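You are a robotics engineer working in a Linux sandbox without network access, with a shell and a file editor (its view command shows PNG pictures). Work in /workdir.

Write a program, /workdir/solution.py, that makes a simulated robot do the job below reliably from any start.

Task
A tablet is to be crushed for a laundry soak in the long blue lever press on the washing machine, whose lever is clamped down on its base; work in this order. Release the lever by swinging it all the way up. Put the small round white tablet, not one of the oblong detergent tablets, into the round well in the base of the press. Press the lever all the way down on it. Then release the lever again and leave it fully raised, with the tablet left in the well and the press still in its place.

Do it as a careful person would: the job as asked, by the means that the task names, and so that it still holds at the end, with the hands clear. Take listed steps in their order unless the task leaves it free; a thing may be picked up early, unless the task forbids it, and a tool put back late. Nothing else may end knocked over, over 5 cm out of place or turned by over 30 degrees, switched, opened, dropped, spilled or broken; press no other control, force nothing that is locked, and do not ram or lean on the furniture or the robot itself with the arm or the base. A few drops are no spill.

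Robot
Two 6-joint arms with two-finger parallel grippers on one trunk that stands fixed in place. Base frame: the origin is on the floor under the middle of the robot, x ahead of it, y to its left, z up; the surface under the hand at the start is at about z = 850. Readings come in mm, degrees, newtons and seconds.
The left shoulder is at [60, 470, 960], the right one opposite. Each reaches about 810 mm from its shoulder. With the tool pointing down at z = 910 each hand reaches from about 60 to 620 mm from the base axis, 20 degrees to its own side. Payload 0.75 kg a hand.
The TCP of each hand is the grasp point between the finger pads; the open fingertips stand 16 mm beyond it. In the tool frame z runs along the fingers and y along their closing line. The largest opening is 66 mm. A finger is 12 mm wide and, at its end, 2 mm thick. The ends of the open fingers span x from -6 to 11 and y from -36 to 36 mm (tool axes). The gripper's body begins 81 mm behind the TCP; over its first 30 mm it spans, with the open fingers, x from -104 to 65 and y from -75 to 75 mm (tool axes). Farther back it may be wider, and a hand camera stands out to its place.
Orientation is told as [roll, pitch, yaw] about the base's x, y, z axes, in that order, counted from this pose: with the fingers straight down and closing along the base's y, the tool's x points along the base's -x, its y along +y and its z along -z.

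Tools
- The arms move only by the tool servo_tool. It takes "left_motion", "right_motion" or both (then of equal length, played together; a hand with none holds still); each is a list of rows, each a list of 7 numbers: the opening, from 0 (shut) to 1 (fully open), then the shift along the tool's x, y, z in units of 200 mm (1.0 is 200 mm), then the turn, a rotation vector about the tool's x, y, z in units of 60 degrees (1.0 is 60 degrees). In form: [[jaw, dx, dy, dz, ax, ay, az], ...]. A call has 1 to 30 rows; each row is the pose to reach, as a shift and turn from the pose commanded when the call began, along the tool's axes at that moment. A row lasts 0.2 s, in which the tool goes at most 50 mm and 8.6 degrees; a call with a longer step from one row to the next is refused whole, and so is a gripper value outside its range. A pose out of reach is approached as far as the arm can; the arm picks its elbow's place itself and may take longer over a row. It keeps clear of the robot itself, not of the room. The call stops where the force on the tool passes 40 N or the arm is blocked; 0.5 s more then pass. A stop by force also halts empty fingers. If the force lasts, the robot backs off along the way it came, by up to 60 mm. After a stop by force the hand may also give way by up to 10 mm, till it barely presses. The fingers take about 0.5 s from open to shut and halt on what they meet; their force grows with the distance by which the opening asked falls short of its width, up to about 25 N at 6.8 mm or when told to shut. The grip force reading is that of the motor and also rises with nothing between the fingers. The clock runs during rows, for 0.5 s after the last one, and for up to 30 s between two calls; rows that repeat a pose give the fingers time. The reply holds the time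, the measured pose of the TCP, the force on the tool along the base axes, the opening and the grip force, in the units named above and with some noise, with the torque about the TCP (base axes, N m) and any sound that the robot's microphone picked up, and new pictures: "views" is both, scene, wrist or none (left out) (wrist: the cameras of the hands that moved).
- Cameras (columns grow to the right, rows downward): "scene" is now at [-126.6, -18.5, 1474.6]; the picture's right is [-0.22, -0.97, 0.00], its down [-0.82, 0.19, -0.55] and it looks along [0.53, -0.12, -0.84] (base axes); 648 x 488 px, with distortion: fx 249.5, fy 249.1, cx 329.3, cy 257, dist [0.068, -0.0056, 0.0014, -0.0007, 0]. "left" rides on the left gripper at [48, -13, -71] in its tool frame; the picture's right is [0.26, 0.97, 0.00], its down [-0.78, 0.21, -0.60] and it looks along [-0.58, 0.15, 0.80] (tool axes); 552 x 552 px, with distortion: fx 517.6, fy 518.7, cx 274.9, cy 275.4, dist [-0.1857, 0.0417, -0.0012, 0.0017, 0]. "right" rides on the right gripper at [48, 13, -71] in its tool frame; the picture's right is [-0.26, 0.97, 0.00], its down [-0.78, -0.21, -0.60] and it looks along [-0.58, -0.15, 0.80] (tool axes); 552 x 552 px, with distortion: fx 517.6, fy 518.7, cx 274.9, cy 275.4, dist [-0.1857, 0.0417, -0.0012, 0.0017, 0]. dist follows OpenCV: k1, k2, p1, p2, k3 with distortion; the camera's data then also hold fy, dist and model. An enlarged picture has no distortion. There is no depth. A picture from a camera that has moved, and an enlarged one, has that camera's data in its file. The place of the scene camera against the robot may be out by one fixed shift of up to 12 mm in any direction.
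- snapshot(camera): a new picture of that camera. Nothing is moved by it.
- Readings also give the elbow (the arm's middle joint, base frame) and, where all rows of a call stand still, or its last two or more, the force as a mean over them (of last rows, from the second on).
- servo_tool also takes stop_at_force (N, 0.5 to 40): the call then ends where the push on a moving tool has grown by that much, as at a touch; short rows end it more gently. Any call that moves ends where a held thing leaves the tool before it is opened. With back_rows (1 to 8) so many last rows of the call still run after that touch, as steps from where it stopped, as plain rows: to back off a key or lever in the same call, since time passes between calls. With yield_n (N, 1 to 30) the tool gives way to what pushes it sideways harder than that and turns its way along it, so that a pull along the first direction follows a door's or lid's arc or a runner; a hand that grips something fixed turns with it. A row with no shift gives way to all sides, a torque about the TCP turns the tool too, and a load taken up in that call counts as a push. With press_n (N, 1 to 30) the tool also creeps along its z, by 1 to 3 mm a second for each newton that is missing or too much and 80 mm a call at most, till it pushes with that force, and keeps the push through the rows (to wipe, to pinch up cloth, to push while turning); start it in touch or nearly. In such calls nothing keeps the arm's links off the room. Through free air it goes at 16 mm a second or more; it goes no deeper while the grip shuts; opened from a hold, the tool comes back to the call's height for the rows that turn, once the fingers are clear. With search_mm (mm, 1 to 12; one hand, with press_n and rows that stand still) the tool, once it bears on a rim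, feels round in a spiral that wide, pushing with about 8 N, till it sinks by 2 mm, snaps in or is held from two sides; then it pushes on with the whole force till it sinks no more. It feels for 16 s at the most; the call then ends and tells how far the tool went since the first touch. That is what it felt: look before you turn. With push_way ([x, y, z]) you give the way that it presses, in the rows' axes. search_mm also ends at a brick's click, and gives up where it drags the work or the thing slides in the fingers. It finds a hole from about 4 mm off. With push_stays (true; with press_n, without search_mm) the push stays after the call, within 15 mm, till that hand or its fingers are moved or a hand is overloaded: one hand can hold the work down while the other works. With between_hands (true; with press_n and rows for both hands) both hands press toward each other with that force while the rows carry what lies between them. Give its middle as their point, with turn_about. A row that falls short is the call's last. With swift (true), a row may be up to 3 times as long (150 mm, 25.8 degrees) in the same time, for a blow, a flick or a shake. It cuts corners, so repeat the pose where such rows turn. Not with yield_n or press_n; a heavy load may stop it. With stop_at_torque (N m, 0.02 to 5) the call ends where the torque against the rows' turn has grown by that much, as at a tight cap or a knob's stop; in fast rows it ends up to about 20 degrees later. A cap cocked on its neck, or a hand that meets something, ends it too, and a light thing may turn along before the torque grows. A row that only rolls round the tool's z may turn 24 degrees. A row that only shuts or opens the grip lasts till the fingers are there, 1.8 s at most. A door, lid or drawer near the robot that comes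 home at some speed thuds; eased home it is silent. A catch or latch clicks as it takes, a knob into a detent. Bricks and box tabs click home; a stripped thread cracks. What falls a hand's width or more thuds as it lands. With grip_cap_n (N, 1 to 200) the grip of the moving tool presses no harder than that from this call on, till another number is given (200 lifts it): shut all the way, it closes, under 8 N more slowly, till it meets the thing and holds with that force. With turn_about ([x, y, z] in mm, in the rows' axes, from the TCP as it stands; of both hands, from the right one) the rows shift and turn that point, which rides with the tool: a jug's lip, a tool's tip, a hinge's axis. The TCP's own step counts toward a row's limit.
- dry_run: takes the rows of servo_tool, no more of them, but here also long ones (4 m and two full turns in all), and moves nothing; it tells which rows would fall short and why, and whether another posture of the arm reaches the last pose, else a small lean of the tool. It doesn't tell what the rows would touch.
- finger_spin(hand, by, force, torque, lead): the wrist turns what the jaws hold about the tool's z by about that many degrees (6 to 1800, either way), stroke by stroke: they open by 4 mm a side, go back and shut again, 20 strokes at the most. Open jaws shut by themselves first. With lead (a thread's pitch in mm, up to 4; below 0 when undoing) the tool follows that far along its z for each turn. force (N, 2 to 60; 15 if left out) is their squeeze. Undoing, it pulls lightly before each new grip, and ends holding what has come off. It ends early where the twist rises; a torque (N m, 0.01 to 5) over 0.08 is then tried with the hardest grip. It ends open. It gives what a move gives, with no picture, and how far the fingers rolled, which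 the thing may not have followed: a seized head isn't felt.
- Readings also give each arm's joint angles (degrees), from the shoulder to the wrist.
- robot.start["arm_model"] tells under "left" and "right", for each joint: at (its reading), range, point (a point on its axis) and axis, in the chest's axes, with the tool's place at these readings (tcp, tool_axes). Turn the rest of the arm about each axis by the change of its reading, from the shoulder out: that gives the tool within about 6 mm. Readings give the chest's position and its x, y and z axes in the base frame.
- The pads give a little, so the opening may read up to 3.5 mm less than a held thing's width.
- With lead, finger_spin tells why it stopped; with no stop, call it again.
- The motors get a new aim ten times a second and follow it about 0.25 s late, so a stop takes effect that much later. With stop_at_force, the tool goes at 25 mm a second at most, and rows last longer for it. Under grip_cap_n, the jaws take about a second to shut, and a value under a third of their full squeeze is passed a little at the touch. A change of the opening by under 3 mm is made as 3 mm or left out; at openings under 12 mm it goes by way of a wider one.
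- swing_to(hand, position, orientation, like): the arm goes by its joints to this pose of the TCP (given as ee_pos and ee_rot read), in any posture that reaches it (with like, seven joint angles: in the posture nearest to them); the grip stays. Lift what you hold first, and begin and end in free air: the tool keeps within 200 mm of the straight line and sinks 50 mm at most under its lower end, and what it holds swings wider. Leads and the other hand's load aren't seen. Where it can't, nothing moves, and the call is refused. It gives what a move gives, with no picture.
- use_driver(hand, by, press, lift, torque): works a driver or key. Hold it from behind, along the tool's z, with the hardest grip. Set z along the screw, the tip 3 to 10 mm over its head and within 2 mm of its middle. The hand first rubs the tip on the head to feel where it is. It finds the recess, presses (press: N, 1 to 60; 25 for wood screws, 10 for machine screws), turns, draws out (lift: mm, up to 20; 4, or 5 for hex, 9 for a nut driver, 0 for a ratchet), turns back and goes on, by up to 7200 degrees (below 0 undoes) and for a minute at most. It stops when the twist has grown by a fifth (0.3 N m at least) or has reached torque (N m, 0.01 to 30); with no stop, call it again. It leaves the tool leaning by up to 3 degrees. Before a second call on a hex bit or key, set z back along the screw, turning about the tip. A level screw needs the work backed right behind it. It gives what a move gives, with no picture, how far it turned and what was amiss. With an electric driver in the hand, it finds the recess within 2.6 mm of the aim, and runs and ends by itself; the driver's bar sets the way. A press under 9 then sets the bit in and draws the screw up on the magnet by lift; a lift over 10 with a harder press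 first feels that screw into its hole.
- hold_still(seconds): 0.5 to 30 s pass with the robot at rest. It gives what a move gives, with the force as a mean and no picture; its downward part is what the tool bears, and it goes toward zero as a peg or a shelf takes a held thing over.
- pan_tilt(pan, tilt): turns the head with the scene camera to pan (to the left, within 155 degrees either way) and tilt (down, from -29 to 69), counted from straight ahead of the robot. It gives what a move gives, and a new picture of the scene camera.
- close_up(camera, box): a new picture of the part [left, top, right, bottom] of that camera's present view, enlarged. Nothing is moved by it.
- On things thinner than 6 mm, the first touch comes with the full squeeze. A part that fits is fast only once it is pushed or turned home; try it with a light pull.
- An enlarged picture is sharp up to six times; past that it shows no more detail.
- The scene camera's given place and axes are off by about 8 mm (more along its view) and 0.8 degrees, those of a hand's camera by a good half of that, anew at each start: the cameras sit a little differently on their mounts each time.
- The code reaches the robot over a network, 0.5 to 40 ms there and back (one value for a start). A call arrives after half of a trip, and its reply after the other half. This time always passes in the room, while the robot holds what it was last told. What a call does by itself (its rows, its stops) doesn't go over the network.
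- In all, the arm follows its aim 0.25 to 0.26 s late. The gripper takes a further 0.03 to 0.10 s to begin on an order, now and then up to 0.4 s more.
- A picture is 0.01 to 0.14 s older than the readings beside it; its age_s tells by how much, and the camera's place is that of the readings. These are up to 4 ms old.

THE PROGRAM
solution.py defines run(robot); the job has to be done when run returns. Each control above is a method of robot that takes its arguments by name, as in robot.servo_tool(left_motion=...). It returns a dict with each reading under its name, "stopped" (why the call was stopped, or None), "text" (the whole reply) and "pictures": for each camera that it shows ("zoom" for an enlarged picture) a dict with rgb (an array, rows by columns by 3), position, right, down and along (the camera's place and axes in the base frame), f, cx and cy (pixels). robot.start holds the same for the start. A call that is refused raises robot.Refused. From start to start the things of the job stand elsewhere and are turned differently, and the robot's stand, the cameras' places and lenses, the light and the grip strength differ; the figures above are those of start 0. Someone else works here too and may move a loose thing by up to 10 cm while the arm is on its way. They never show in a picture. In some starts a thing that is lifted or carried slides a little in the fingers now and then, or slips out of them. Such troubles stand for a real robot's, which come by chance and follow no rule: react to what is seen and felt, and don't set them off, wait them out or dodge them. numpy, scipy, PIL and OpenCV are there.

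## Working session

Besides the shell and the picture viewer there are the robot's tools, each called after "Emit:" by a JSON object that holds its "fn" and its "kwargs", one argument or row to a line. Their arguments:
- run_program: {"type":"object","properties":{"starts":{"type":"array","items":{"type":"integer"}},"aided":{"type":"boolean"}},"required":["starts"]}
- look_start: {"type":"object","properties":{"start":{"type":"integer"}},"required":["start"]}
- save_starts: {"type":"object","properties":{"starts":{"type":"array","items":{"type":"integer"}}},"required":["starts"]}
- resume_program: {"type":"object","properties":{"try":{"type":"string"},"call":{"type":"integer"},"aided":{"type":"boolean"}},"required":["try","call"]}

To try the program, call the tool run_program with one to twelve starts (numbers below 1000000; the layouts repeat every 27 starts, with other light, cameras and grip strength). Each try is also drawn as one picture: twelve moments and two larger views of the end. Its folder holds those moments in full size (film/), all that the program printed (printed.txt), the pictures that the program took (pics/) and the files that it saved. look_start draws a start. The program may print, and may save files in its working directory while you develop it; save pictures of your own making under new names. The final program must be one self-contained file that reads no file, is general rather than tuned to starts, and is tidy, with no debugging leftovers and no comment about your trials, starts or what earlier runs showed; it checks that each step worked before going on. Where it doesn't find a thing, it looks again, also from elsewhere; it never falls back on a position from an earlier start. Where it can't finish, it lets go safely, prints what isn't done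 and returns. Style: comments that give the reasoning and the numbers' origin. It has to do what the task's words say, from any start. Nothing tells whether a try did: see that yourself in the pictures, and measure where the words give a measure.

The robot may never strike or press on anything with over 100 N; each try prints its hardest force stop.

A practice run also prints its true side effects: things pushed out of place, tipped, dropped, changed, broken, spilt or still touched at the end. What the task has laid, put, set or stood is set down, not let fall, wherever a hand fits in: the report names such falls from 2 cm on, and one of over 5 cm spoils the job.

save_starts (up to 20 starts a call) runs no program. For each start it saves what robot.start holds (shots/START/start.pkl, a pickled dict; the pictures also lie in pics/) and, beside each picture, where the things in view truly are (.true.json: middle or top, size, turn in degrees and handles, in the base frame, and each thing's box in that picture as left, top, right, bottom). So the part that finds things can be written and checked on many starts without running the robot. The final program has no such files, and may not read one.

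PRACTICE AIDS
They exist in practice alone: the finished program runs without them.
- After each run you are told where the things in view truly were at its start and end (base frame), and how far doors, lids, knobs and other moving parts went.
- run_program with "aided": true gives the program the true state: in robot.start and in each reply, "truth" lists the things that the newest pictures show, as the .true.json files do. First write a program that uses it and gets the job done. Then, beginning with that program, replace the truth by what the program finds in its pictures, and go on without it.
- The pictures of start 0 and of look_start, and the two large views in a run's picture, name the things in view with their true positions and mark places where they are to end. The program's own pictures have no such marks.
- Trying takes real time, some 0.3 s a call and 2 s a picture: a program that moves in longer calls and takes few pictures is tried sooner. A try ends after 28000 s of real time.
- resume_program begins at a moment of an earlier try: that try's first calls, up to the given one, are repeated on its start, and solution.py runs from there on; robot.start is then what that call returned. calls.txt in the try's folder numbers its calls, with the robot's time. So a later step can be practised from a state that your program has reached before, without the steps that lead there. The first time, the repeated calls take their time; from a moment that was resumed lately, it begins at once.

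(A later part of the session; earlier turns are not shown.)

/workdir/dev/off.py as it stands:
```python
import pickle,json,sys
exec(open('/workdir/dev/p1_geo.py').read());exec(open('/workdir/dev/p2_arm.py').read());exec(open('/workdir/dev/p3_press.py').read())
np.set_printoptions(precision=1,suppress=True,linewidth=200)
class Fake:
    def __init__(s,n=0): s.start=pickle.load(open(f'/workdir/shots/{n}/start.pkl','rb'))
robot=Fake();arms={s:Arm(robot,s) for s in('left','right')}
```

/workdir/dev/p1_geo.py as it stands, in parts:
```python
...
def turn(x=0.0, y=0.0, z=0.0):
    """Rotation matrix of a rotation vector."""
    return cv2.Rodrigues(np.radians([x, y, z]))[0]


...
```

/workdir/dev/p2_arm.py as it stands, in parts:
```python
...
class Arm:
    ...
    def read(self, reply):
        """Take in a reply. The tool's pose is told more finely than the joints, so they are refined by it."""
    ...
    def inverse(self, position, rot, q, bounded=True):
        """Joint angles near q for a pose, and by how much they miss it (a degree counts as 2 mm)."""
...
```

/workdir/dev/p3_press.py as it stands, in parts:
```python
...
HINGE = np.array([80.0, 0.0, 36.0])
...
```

View /workdir/start0/pics/000_scene.png

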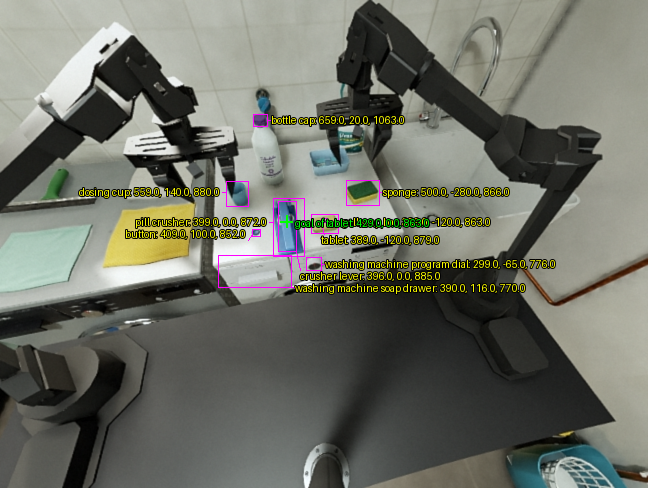

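View /workdir/runs/035_start2/film.png

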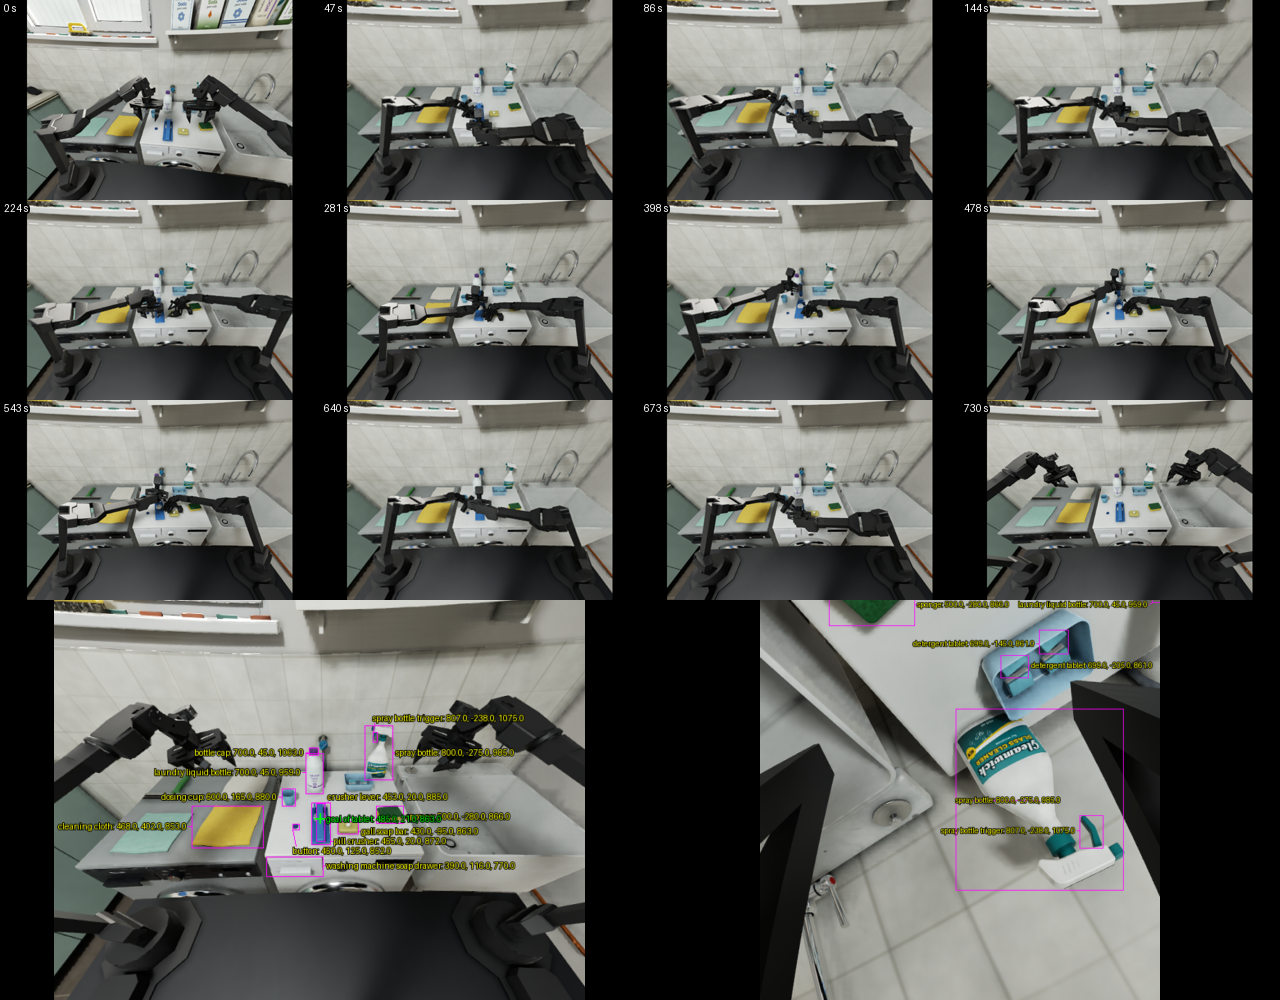

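```bash
cd /workdir; cat runs/035_start2/printed.txt | cut -c1-200 | head -80; echo ------; cat runs/037_start8/printed.txt | cut -c1-200 | head -60; echo -----; cat runs/038_start8/printed.txt | cut -c1-220; cat dev/e25.py
```

```text
  1s 209/227 z0 a55.9 [448.7  20.6   2.3];[155] f=20.3 [ -4.   9. -27.] 54.8>66.3 at=[ 64.2 171.3  -2.1] w=29.8 | H [ 1.  -0.5  0.3] [-0.4  0.7 12.2] L-60.4 P[459.0, 21.0, 872.0]/-4.0/0
[180] f=22.5 [ -6.  10. -27.] 62.3>74.6 at=[ 75.2 175.2   1.7] w=29.5 | H [-2.   0.5 -0. ] [ 1.6  2.8 14.4] L-70.3 P[465.0, 21.0, 872.0]/-6.0/0
[206] f=21.8 [ -5.  10. -27.] 72.3>81.1 at=[ 81.  177.4   2.6] w=29.9 | H [-0.1 -0.8 -0.1] [ 4.7  7.8 12.8] L-75.7 P[475.0, 20.0, 872.0]/-7.0/0
[233] f=22.0 [ -4.   9. -27.] 77.0>88.7 at=[ 88.5 175.8   2.5] w=29.2 | H [-2.1 -0.6  0. ] [ 7.1  7.8 12.8] L-82.6 P[482.0, 20.0, 872.0]/-8.0/0
[260] f=22.2 [ -3.   9. -27.] 84.1>92.1 at=[ 91.9 178.4   3.3] w=28.6 | H [-0.8 -0.  -0.3] [-1.3 -0.6 10.7] L-86.7 P[487.0, 20.0, 872.0]/-6.0/0
[282] f=22.4 [ -0.   7. -27.] 88.4>104.0 at=[102.4 181.9   3.8] w=27.3 | H [ 1.8 -1.6 -0.1] [ 8.5  8.6 15.7] L-96.7 P[490.0, 22.0, 872.0]/-5.0/0
  23s 221/247 z6 a98.4 [490.4  17.7  -4.5];[321] [328] f=19.9 [  3.  -3. -27.] 97.9>87.7 at=[ 94.4 170.4   8.8] w=29.1 | H [-11.4   5.1  -0.1] [-17.3 -11.   16.4] L-94.2 P[476.0, 27.0, 873.0]/2.0/1
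[351] f=27.3 [  5.  -5. -27.] 95.4>82.6 at=[ 81.7 171.5  -1.2] w=28.8 | H [-3.5 -0.5  0. ] [-0.3 -0.6 15.3] L-80.9 P[473.0, 27.0, 873.0]/5.0/0
[375] f=26.3 [  3.  -3. -27.] 81.9>69.6 at=[ 68.1 173.4  -0.9] w=29.2 | H [ 0.2 -2.8 -0.3] [-13.6 -12.3  14.3] L-66.1 P[476.0, 26.0, 872.0]/4.0/0
[403] f=24.7 [  1.  -1. -27.] 67.4>57.0 at=[ 55.5 173.   -0.7] w=28.9 | H [-1.1 -2.3 -0.2] [-11.9  -8.7  13.7] L-53.1 P[475.0, 26.0, 872.0]/5.0/0
  39s 214/217 z0 a54.1 [474.6  22.5   4.4];[442] [449] f=23.1 [  0.   0. -22.] 54.5>43.5 at=[ 41.7 175.6   2.1] w=29.2 | H [-6.2 -1.2  0. ] [10.7 -9.  16.5] L-39.7 P[469.0, 23.0, 872.0]/2.0/0
f=21.1 [  0.   0. -16.] 40.6>30.5 at=[ 30.4 177.4   2.3] w=29.4 | H [-6.1 -0.5 -0. ] [-3.3  0.4 16.3] L-28.9 P[462.0, 22.0, 872.0]/0.0/0
f=21.1 [  0.   0. -16.] 29.5>19.6 at=[ 20.1 177.1   1.4] w=29.4 | H [-3.6 -0.3 -0.2] [ 1.1 -2.7 15.8] L-19.2 P[458.0, 21.0, 872.0]/0.0/0
f=21.6 [  0.   0. -16.] 19.5>9.7 at=[ 10.9 176.2   0.5] w=29.7 | H [-2.  -0.5  0.2] [ 7.8 -6.8 17.2] L-10.6 P[456.0, 20.0, 872.0]/1.0/0
f=22.9 [  0.   0. -16.] 11.1>-4.0 at=[ -4.3 179.2  -0.5] w=27.0 | H [-0.9  1.7 -0.1] [-7.5  4.5 12.8] L-0.0 P[455.0, 20.0, 872.0]/1.0/0
  48r BAD 45/86 z3 a-4.3 [456.8  18.9   0.9]
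SLIP the press isn't where it was
  49s 167/172 z0 a-3.8 [455.   17.    1.2];
------
  1s q0.99 z1 a-0.4 [479.5   0.3  -0.6];[14] f16 0>14 [ 12. 175.  -3.] w30 H[-1.  1.  0.] L-11.1 P490,4/1
stopped in row 10 (right hand): the held thing left the tool; the commanded pose is now the measured one
f18 11>25 [ 34. 177.  -4.] w0 H[ 1. -0.  0.] L-17.3 P493,5/2
lever: a stroke was stopped; looking again
  7s q0.73 z1 a28.9 [495.4   8.7   1.6];[65]   drag [-3.2 -5.2] [-11.1  -9.8   0.2] L-16.7 P488,2/2
stopped in row 9 (right hand): the held thing left the tool; the commanded pose is now the measured one
f18 17>27 [ 32. 177.  -3.] w0 H[1. 0. 0.] L-19.5 P490,1/2
lever: a stroke was stopped; looking again
  14s q1.00 z2 a27.0 [494.    6.6   1.9];[109] f18 19>27 [ 27. 176.  -1.] w29 H[ 1. -0.  0.] L-25.3 P491,1/1
[131] stopped in row 8 (right hand): the held thing left the tool; the commanded pose is now the measured one
f18 26>40 [ 45. 174. -15.] w0 H[-0. -2.  0.] L-25.9 P493,-1/3
lever: a stroke was stopped; looking again
  23s q0.92 z0 a42.9 [497.1   6.    3.1];[164] stopped in row 6 (right hand): the held thing left the tool; the commanded pose is now the measured one
f18 26>40 [ 42. 176. -11.] w0 H[-1. -1. -0.] L-24.9 P492,-2/3
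lever: a stroke was stopped; looking again
  28s q0.93 z0 a42.9 [497.6   6.4   3.6];[198]   drag [-4.9 -2.2] [-11.1  -3.9   0.2] L-23.5 P482,-6/4
stopped in row 7 (right hand): the held thing left the tool; the commanded pose is now the measured one
f18 23>37 [ 40. 177.  -9.] w0 H[ 0. -1.  0.] L-23.8 P482,-7/4
lever: a stroke was stopped; looking again
  34s q0.80 z2 a43.4 [487.8   2.7   4.3];[240]   drag [5.2 2.8] [ 7.9  6.8 -0.4] L-22.5 P490,-2/3
f18 22>36 [ 35. 178.  -1.] w30 H[2. 2. 0.] L-32.9 P492,-1/3
  drag [-5.1 -3.8] [-12.8  -6.3   0. ] L-32.4 P480,-6/4
f20 32>46 [ 48. 177.  -2.] w27 H[0. 1. 0.] L-43.3 P482,-5/4
  drag [6.3 0.3] [ 8.1  3.6 -0.4] L-42.9 P489,-2/4
f18 42>56 [ 55. 172.  -1.] w29 H[1. 0. 0.] L-51.1 P500,-4/4/T1
[304]   drag [-12.4  -0.2] [-18.5  -0.6   0.1] L-50.5 P481,-4/4
f20 49>59 [ 59. 171.  -1.] w29 H[-1. -1.  0.] L-55.0 P490,-6/5/T1
[335] stopped in row 5 (right hand): the force on the tool passed its limit at 40 N (the readings are from after the stop); the commanded pose is now the measured one
f20 55>69 [ 57. 175.  -1.] w29 H[-0. -0.  0.] L-55.9 P491,-7/5
lever: a stroke was stopped; looking again
  52s q0.99 z1 a56.9 [497.5   2.9   5.7];[369]   drag [-5.2  2.3] [-10.8   3.3  -0.2] L-55.7 P480,-4/5
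f20 55>69 [ 71. 176.  -4.] w25 H[-3. -2. -0.] L-61.2 P491,-8/6
[400]   drag [-5.2  3.6] [-9.1  4.9 -0.1] L-60.8 P482,-4/5
f18 61>75 [ 75. 172.  -4.] w26 H[-2.  0. -0.] L-62.5 P505,-5/8
[430]   drag [-17.2   0.3] [-23.8  -0.3   0.2] L-62.1 P482,-5/8
f18 64>77 [ 77. 173.  -3.] w25 H[-1.  1.  0.] L-62.8 P503,-3/11
[457]   drag [-13.1  -0.6] [-20.6  -1.3  -0.1] L-62.4 P482,-4/11
f18 64>78 [ 78. 171.  -5.] w27 H[-1.  1. -0.] L-64.7 P507,-1/15
[483]   drag [-16.1  -2. ] [-23.9  -1.6  -0.1] L-64.3 P482,-2/14
f18 66>80 [ 79. 175.  -5.] w26 H[-0.  1. -0.] L-65.7 P504,3/18
[518]   drag [-11.9  -5.6] [-21.5  -6.4   0.1] L-65.3 P483,-3/18
f19 67>81 [ 80. 173.  -4.] w26 H[ 1.  2. -0.] L-65.9 P503,4/22
[546]   drag [-10.3  -6.3] [-20.2  -7.   -0.1] L-65.2 P483,-3/22
f20 67>81 [ 80. 174.  -4.] w26 H[-1.  2.  0.] L-66.4 P501,6/27
[573]   drag [-7.3 -6.9] [-12.4  -9.2   0.2] L-66.0 P488,-3/27
f20 68>82 [ 82. 180.  -1.] w25 H[-1.  0. -0.] L-67.3 P500,3/30
Traceback (most recent call last):
  File "solution.py", line 946, in swing_lever
    pushed_home = job.work()
  File "solution.py", line 914, in work
    self.face_base(80)
    ~~~~~~~~~~~~~~^^^^
  File "solution.py", line 771, in face_base
    check(self.holder.go(*self.hold_pose(back)), "the way to the base is blocked")
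          ~~~~~~~~~~~~~~^^^^^^^^^^^^^^^^^^^^^^^
  File "solution.py", line 298, in go
    return self.follow([(p0 + (position - p0) * k, turn(*(swing * k)) @ r0)
           ~~~~~~~~~~~^^^^^^^^^^^^^^^^^^^^^^^^^^^^^^^^^^^^^^^^^^^^^^^^^^^^^
-----
[369] L-55.5 P491,-7/6 [-59.7   7.7  13. ] grip 29.8 27.2 21.5
3 [ 55.9 174.4  -0.5] [-26.3 -25.  -17.9] 29.6 | H [-0.1  0.4  0. ] [15.2 -2.1 25.3] L-55.6 P491,-7/5
5 [ 60.2 175.2  -0.8] [-14.9   7.5  -7.3] 29.8 | H [ 0.   0.5 -0.1] [15.8 -0.8 25.7] L-58.6 P492,-7/5
7 [ 64.9 174.5  -1. ] [-11.7  13.7  -6.2] 29.4 | H [ 0.3  0.5 -0. ] [15.5 -1.3 25.6] L-62.0 P494,-7/6
9 [ 70.2 175.8  -2. ] [-11.1  10.4  -0.2] 26.2 | H [-0.8 -0.1 -0.2] [13.4 -1.6 25.4] L-63.7 P497,-8/6
13 [ 70.  176.4  -2.8] [7.1 9.3 8.7] 26.2 | H [-2.  -0.4 -0.1] [ 7.7 -7.3 14.7] L-63.7 P496,-8/6
f20 56>69 [ 71. 176.  -3.] w26 H[-2. -0. -0.] L-63.7 P496,-8/6
_play=play
def run(robot):
    global play
    W,job=load_state(robot,'037_start8',369);hand,holder=job.hand,job.holder
    job.pin();job.pinch();tip=job.fingertip();print(tru(W),tip-W.place([0,0,0]),'grip',hand.width,hand.reply['right_gripper_force'],holder.reply['left_gripper_force'])
    def split(moves,**o):
        if len(moves)<2:return _play(moves,**o)
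        for a,b in((0,3),(3,5),(5,7),(7,9),(9,13)):
            ok=_play({k:v[a:b] for k,v in moves.items()})
            print(b,np.round(job.grip(),1),hand.force,hand.width,'| H',job.fingertip()-tip,holder.force,tru(W))
            if not ok:break
        return ok
    play=split
    job.stroke(69)
```

```bash
cd /workdir/dev; cat > an27.py <<'EOF'
exec(open('/workdir/dev/coll.py').read())
FORK=np.array([[0,0,1.],[1,0,0],[0,1,0]])
WR=np.array([[0,-1,0],[0,0,1.],[-1,0,0]])
h=arms['right']
print(h.limits)
def sols(p,R):
    out=[]
    way=p-h.shoulder;pan=np.degrees(np.arctan2(-h.sign*way[1],way[0]))
    for j4 in(-90,0,90):
      for j5 in (60,-60):
        for j6 in(-140,-50,50,140):
            q,m=h.inverse(p,R,np.array([pan,30,70,j4,j5,j6]),bounded=False)
            q=(q+180)%360-180
            if m<1 and not any(np.abs(q-o).max()<3 for o in out):out.append(q)
    return out
if __name__=='__main__':
  for c in[(383,0),(400,-50),(490,3),(401,50)]:
    O=np.array([*c,850.]);print(c)
    for dip,a in((24,0),(0,30),(40,0)):
        R=turn(y=dip)@FORK;p=O+HINGE+turn(y=a)@[-176,0,-4]-R@[1,-33,16]
        print('  fork',dip,a,[np.round(q).astype(int).tolist() for q in sols(p,R)])
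    for a,ph in((28,-50),(28,-24),(100,-24),(100,50),(30,24)):
        R=turn(y=a+ph)@WR;p=O+HINGE+turn(y=a)@[-140,-15,1]-R@[2.7,0,-4]
        print('  wr',a,ph,[np.round(q).astype(int).tolist() for q in sols(p,R)])
EOF
python3 an27.py
```

```text
[[-171. -100.    6. -171. -101. -171.]
 [ 171.   66.  174.  171.  122.  171.]]
(383, 0)
  fork 24 0 [[85, 36, 89, -72, 73, -150], [85, 36, 89, 108, -73, 30]]
  fork 0 30 [[86, 35, 89, -92, 87, -146], [86, 35, 89, 88, -87, 34]]
  fork 40 0 [[80, 32, 85, -56, 66, -164], [80, 32, 85, 124, -66, 16], [80, 105, -63, 125, -113, -44]]
  wr 28 -50 [[43, 29, 113, 126, 65, -173], [43, 29, 113, -54, -65, 7]]
  wr 28 -24 [[43, 29, 113, 126, 65, -147], [43, 29, 113, -54, -65, 33]]
  wr 100 -24 [[31, 39, 78, 105, 63, -44], [31, 39, 78, -75, -63, 136]]
  wr 100 50 [[31, 39, 78, 105, 63, 29], [31, 39, 78, -75, -63, -151]]
  wr 30 24 [[42, 29, 112, 125, 65, -96], [42, 29, 112, -55, -65, 84]]
(400, -50)
  fork 24 0 [[82, 29, 102, -76, 69, -144], [82, 29, 102, 104, -69, 36]]
  fork 0 30 [[83, 28, 102, -94, 85, -140], [83, 28, 102, 86, -85, 40]]
  fork 40 0 [[77, 24, 98, -59, 60, -161], [77, 24, 98, 121, -60, 19]]
  wr 28 -50 [[35, 27, 118, 120, 71, -172], [35, 27, 118, -60, -71, 8]]
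  wr 28 -24 [[35, 27, 118, 120, 70, -146], [35, 27, 118, -60, -70, 34]]
  wr 100 -24 [[25, 37, 80, 102, 68, -44], [25, 37, 80, -78, -68, 136]]
  wr 100 50 [[25, 37, 81, 103, 68, 29], [25, 37, 81, -78, -68, -151]]
  wr 30 24 [[35, 27, 117, 119, 70, -95], [35, 27, 117, -61, -70, 85]]
(490, 3)
  fork 24 0 [[72, 40, 81, -77, 63, -156], [72, 40, 81, 103, -63, 24]]
  fork 0 30 [[74, 39, 82, -99, 76, -148], [74, 39, 82, 81, -76, 32]]
  fork 40 0 [[68, 38, 74, -56, 59, -175], [68, 38, 74, 124, -59, 5], [68, 100, -52, 133, -102, -45]]
  wr 28 -50 [[34, 40, 91, 114, 65, -158], [34, 40, 90, -66, -65, 22]]
  wr 28 -24 [[34, 40, 90, 114, 65, -132], [34, 40, 90, -66, -65, 48]]
  wr 100 -24 [[26, 66, 24, 90, 64, -15], [26, 66, 24, -90, -64, 165]]
  wr 100 50 [[26, 65, 27, -89, -64, -122], [26, 65, 27, 91, 64, 58], [26, 81, -4, -97, -65, -105]]
  wr 30 24 [[34, 40, 89, 113, 65, -81], [34, 40, 89, -67, -65, 99]]
(401, 50)
  fork 24 0 [[83, 45, 71, -71, 74, -158], [83, 45, 71, 109, -74, 22], [83, 104, -49, -66, 98, 145]]
  fork 0 30 [[84, 44, 72, -92, 85, -154], [84, 44, 72, 88, -85, 26]]
  fork 40 0 [[79, 42, 67, -53, 70, -172], [79, 42, 67, 127, -70, 8], [79, 97, -45, -51, 106, 144]]
  wr 28 -50 [[46, 35, 101, 127, 60, -168], [46, 35, 101, -53, -60, 12]]
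  wr 28 -24 [[46, 35, 101, 127, 60, -142], [46, 35, 101, -53, -60, 38]]
  wr 100 -24 [[35, 47, 61, 102, 58, -36], [35, 47, 61, -78, -58, 144]]
  wr 100 50 [[35, 47, 62, -77, -58, -143], [35, 47, 62, 103, 58, 37]]
  wr 30 24 [[46, 35, 100, 126, 60, -91], [46, 35, 100, -54, -60, 89]]
```

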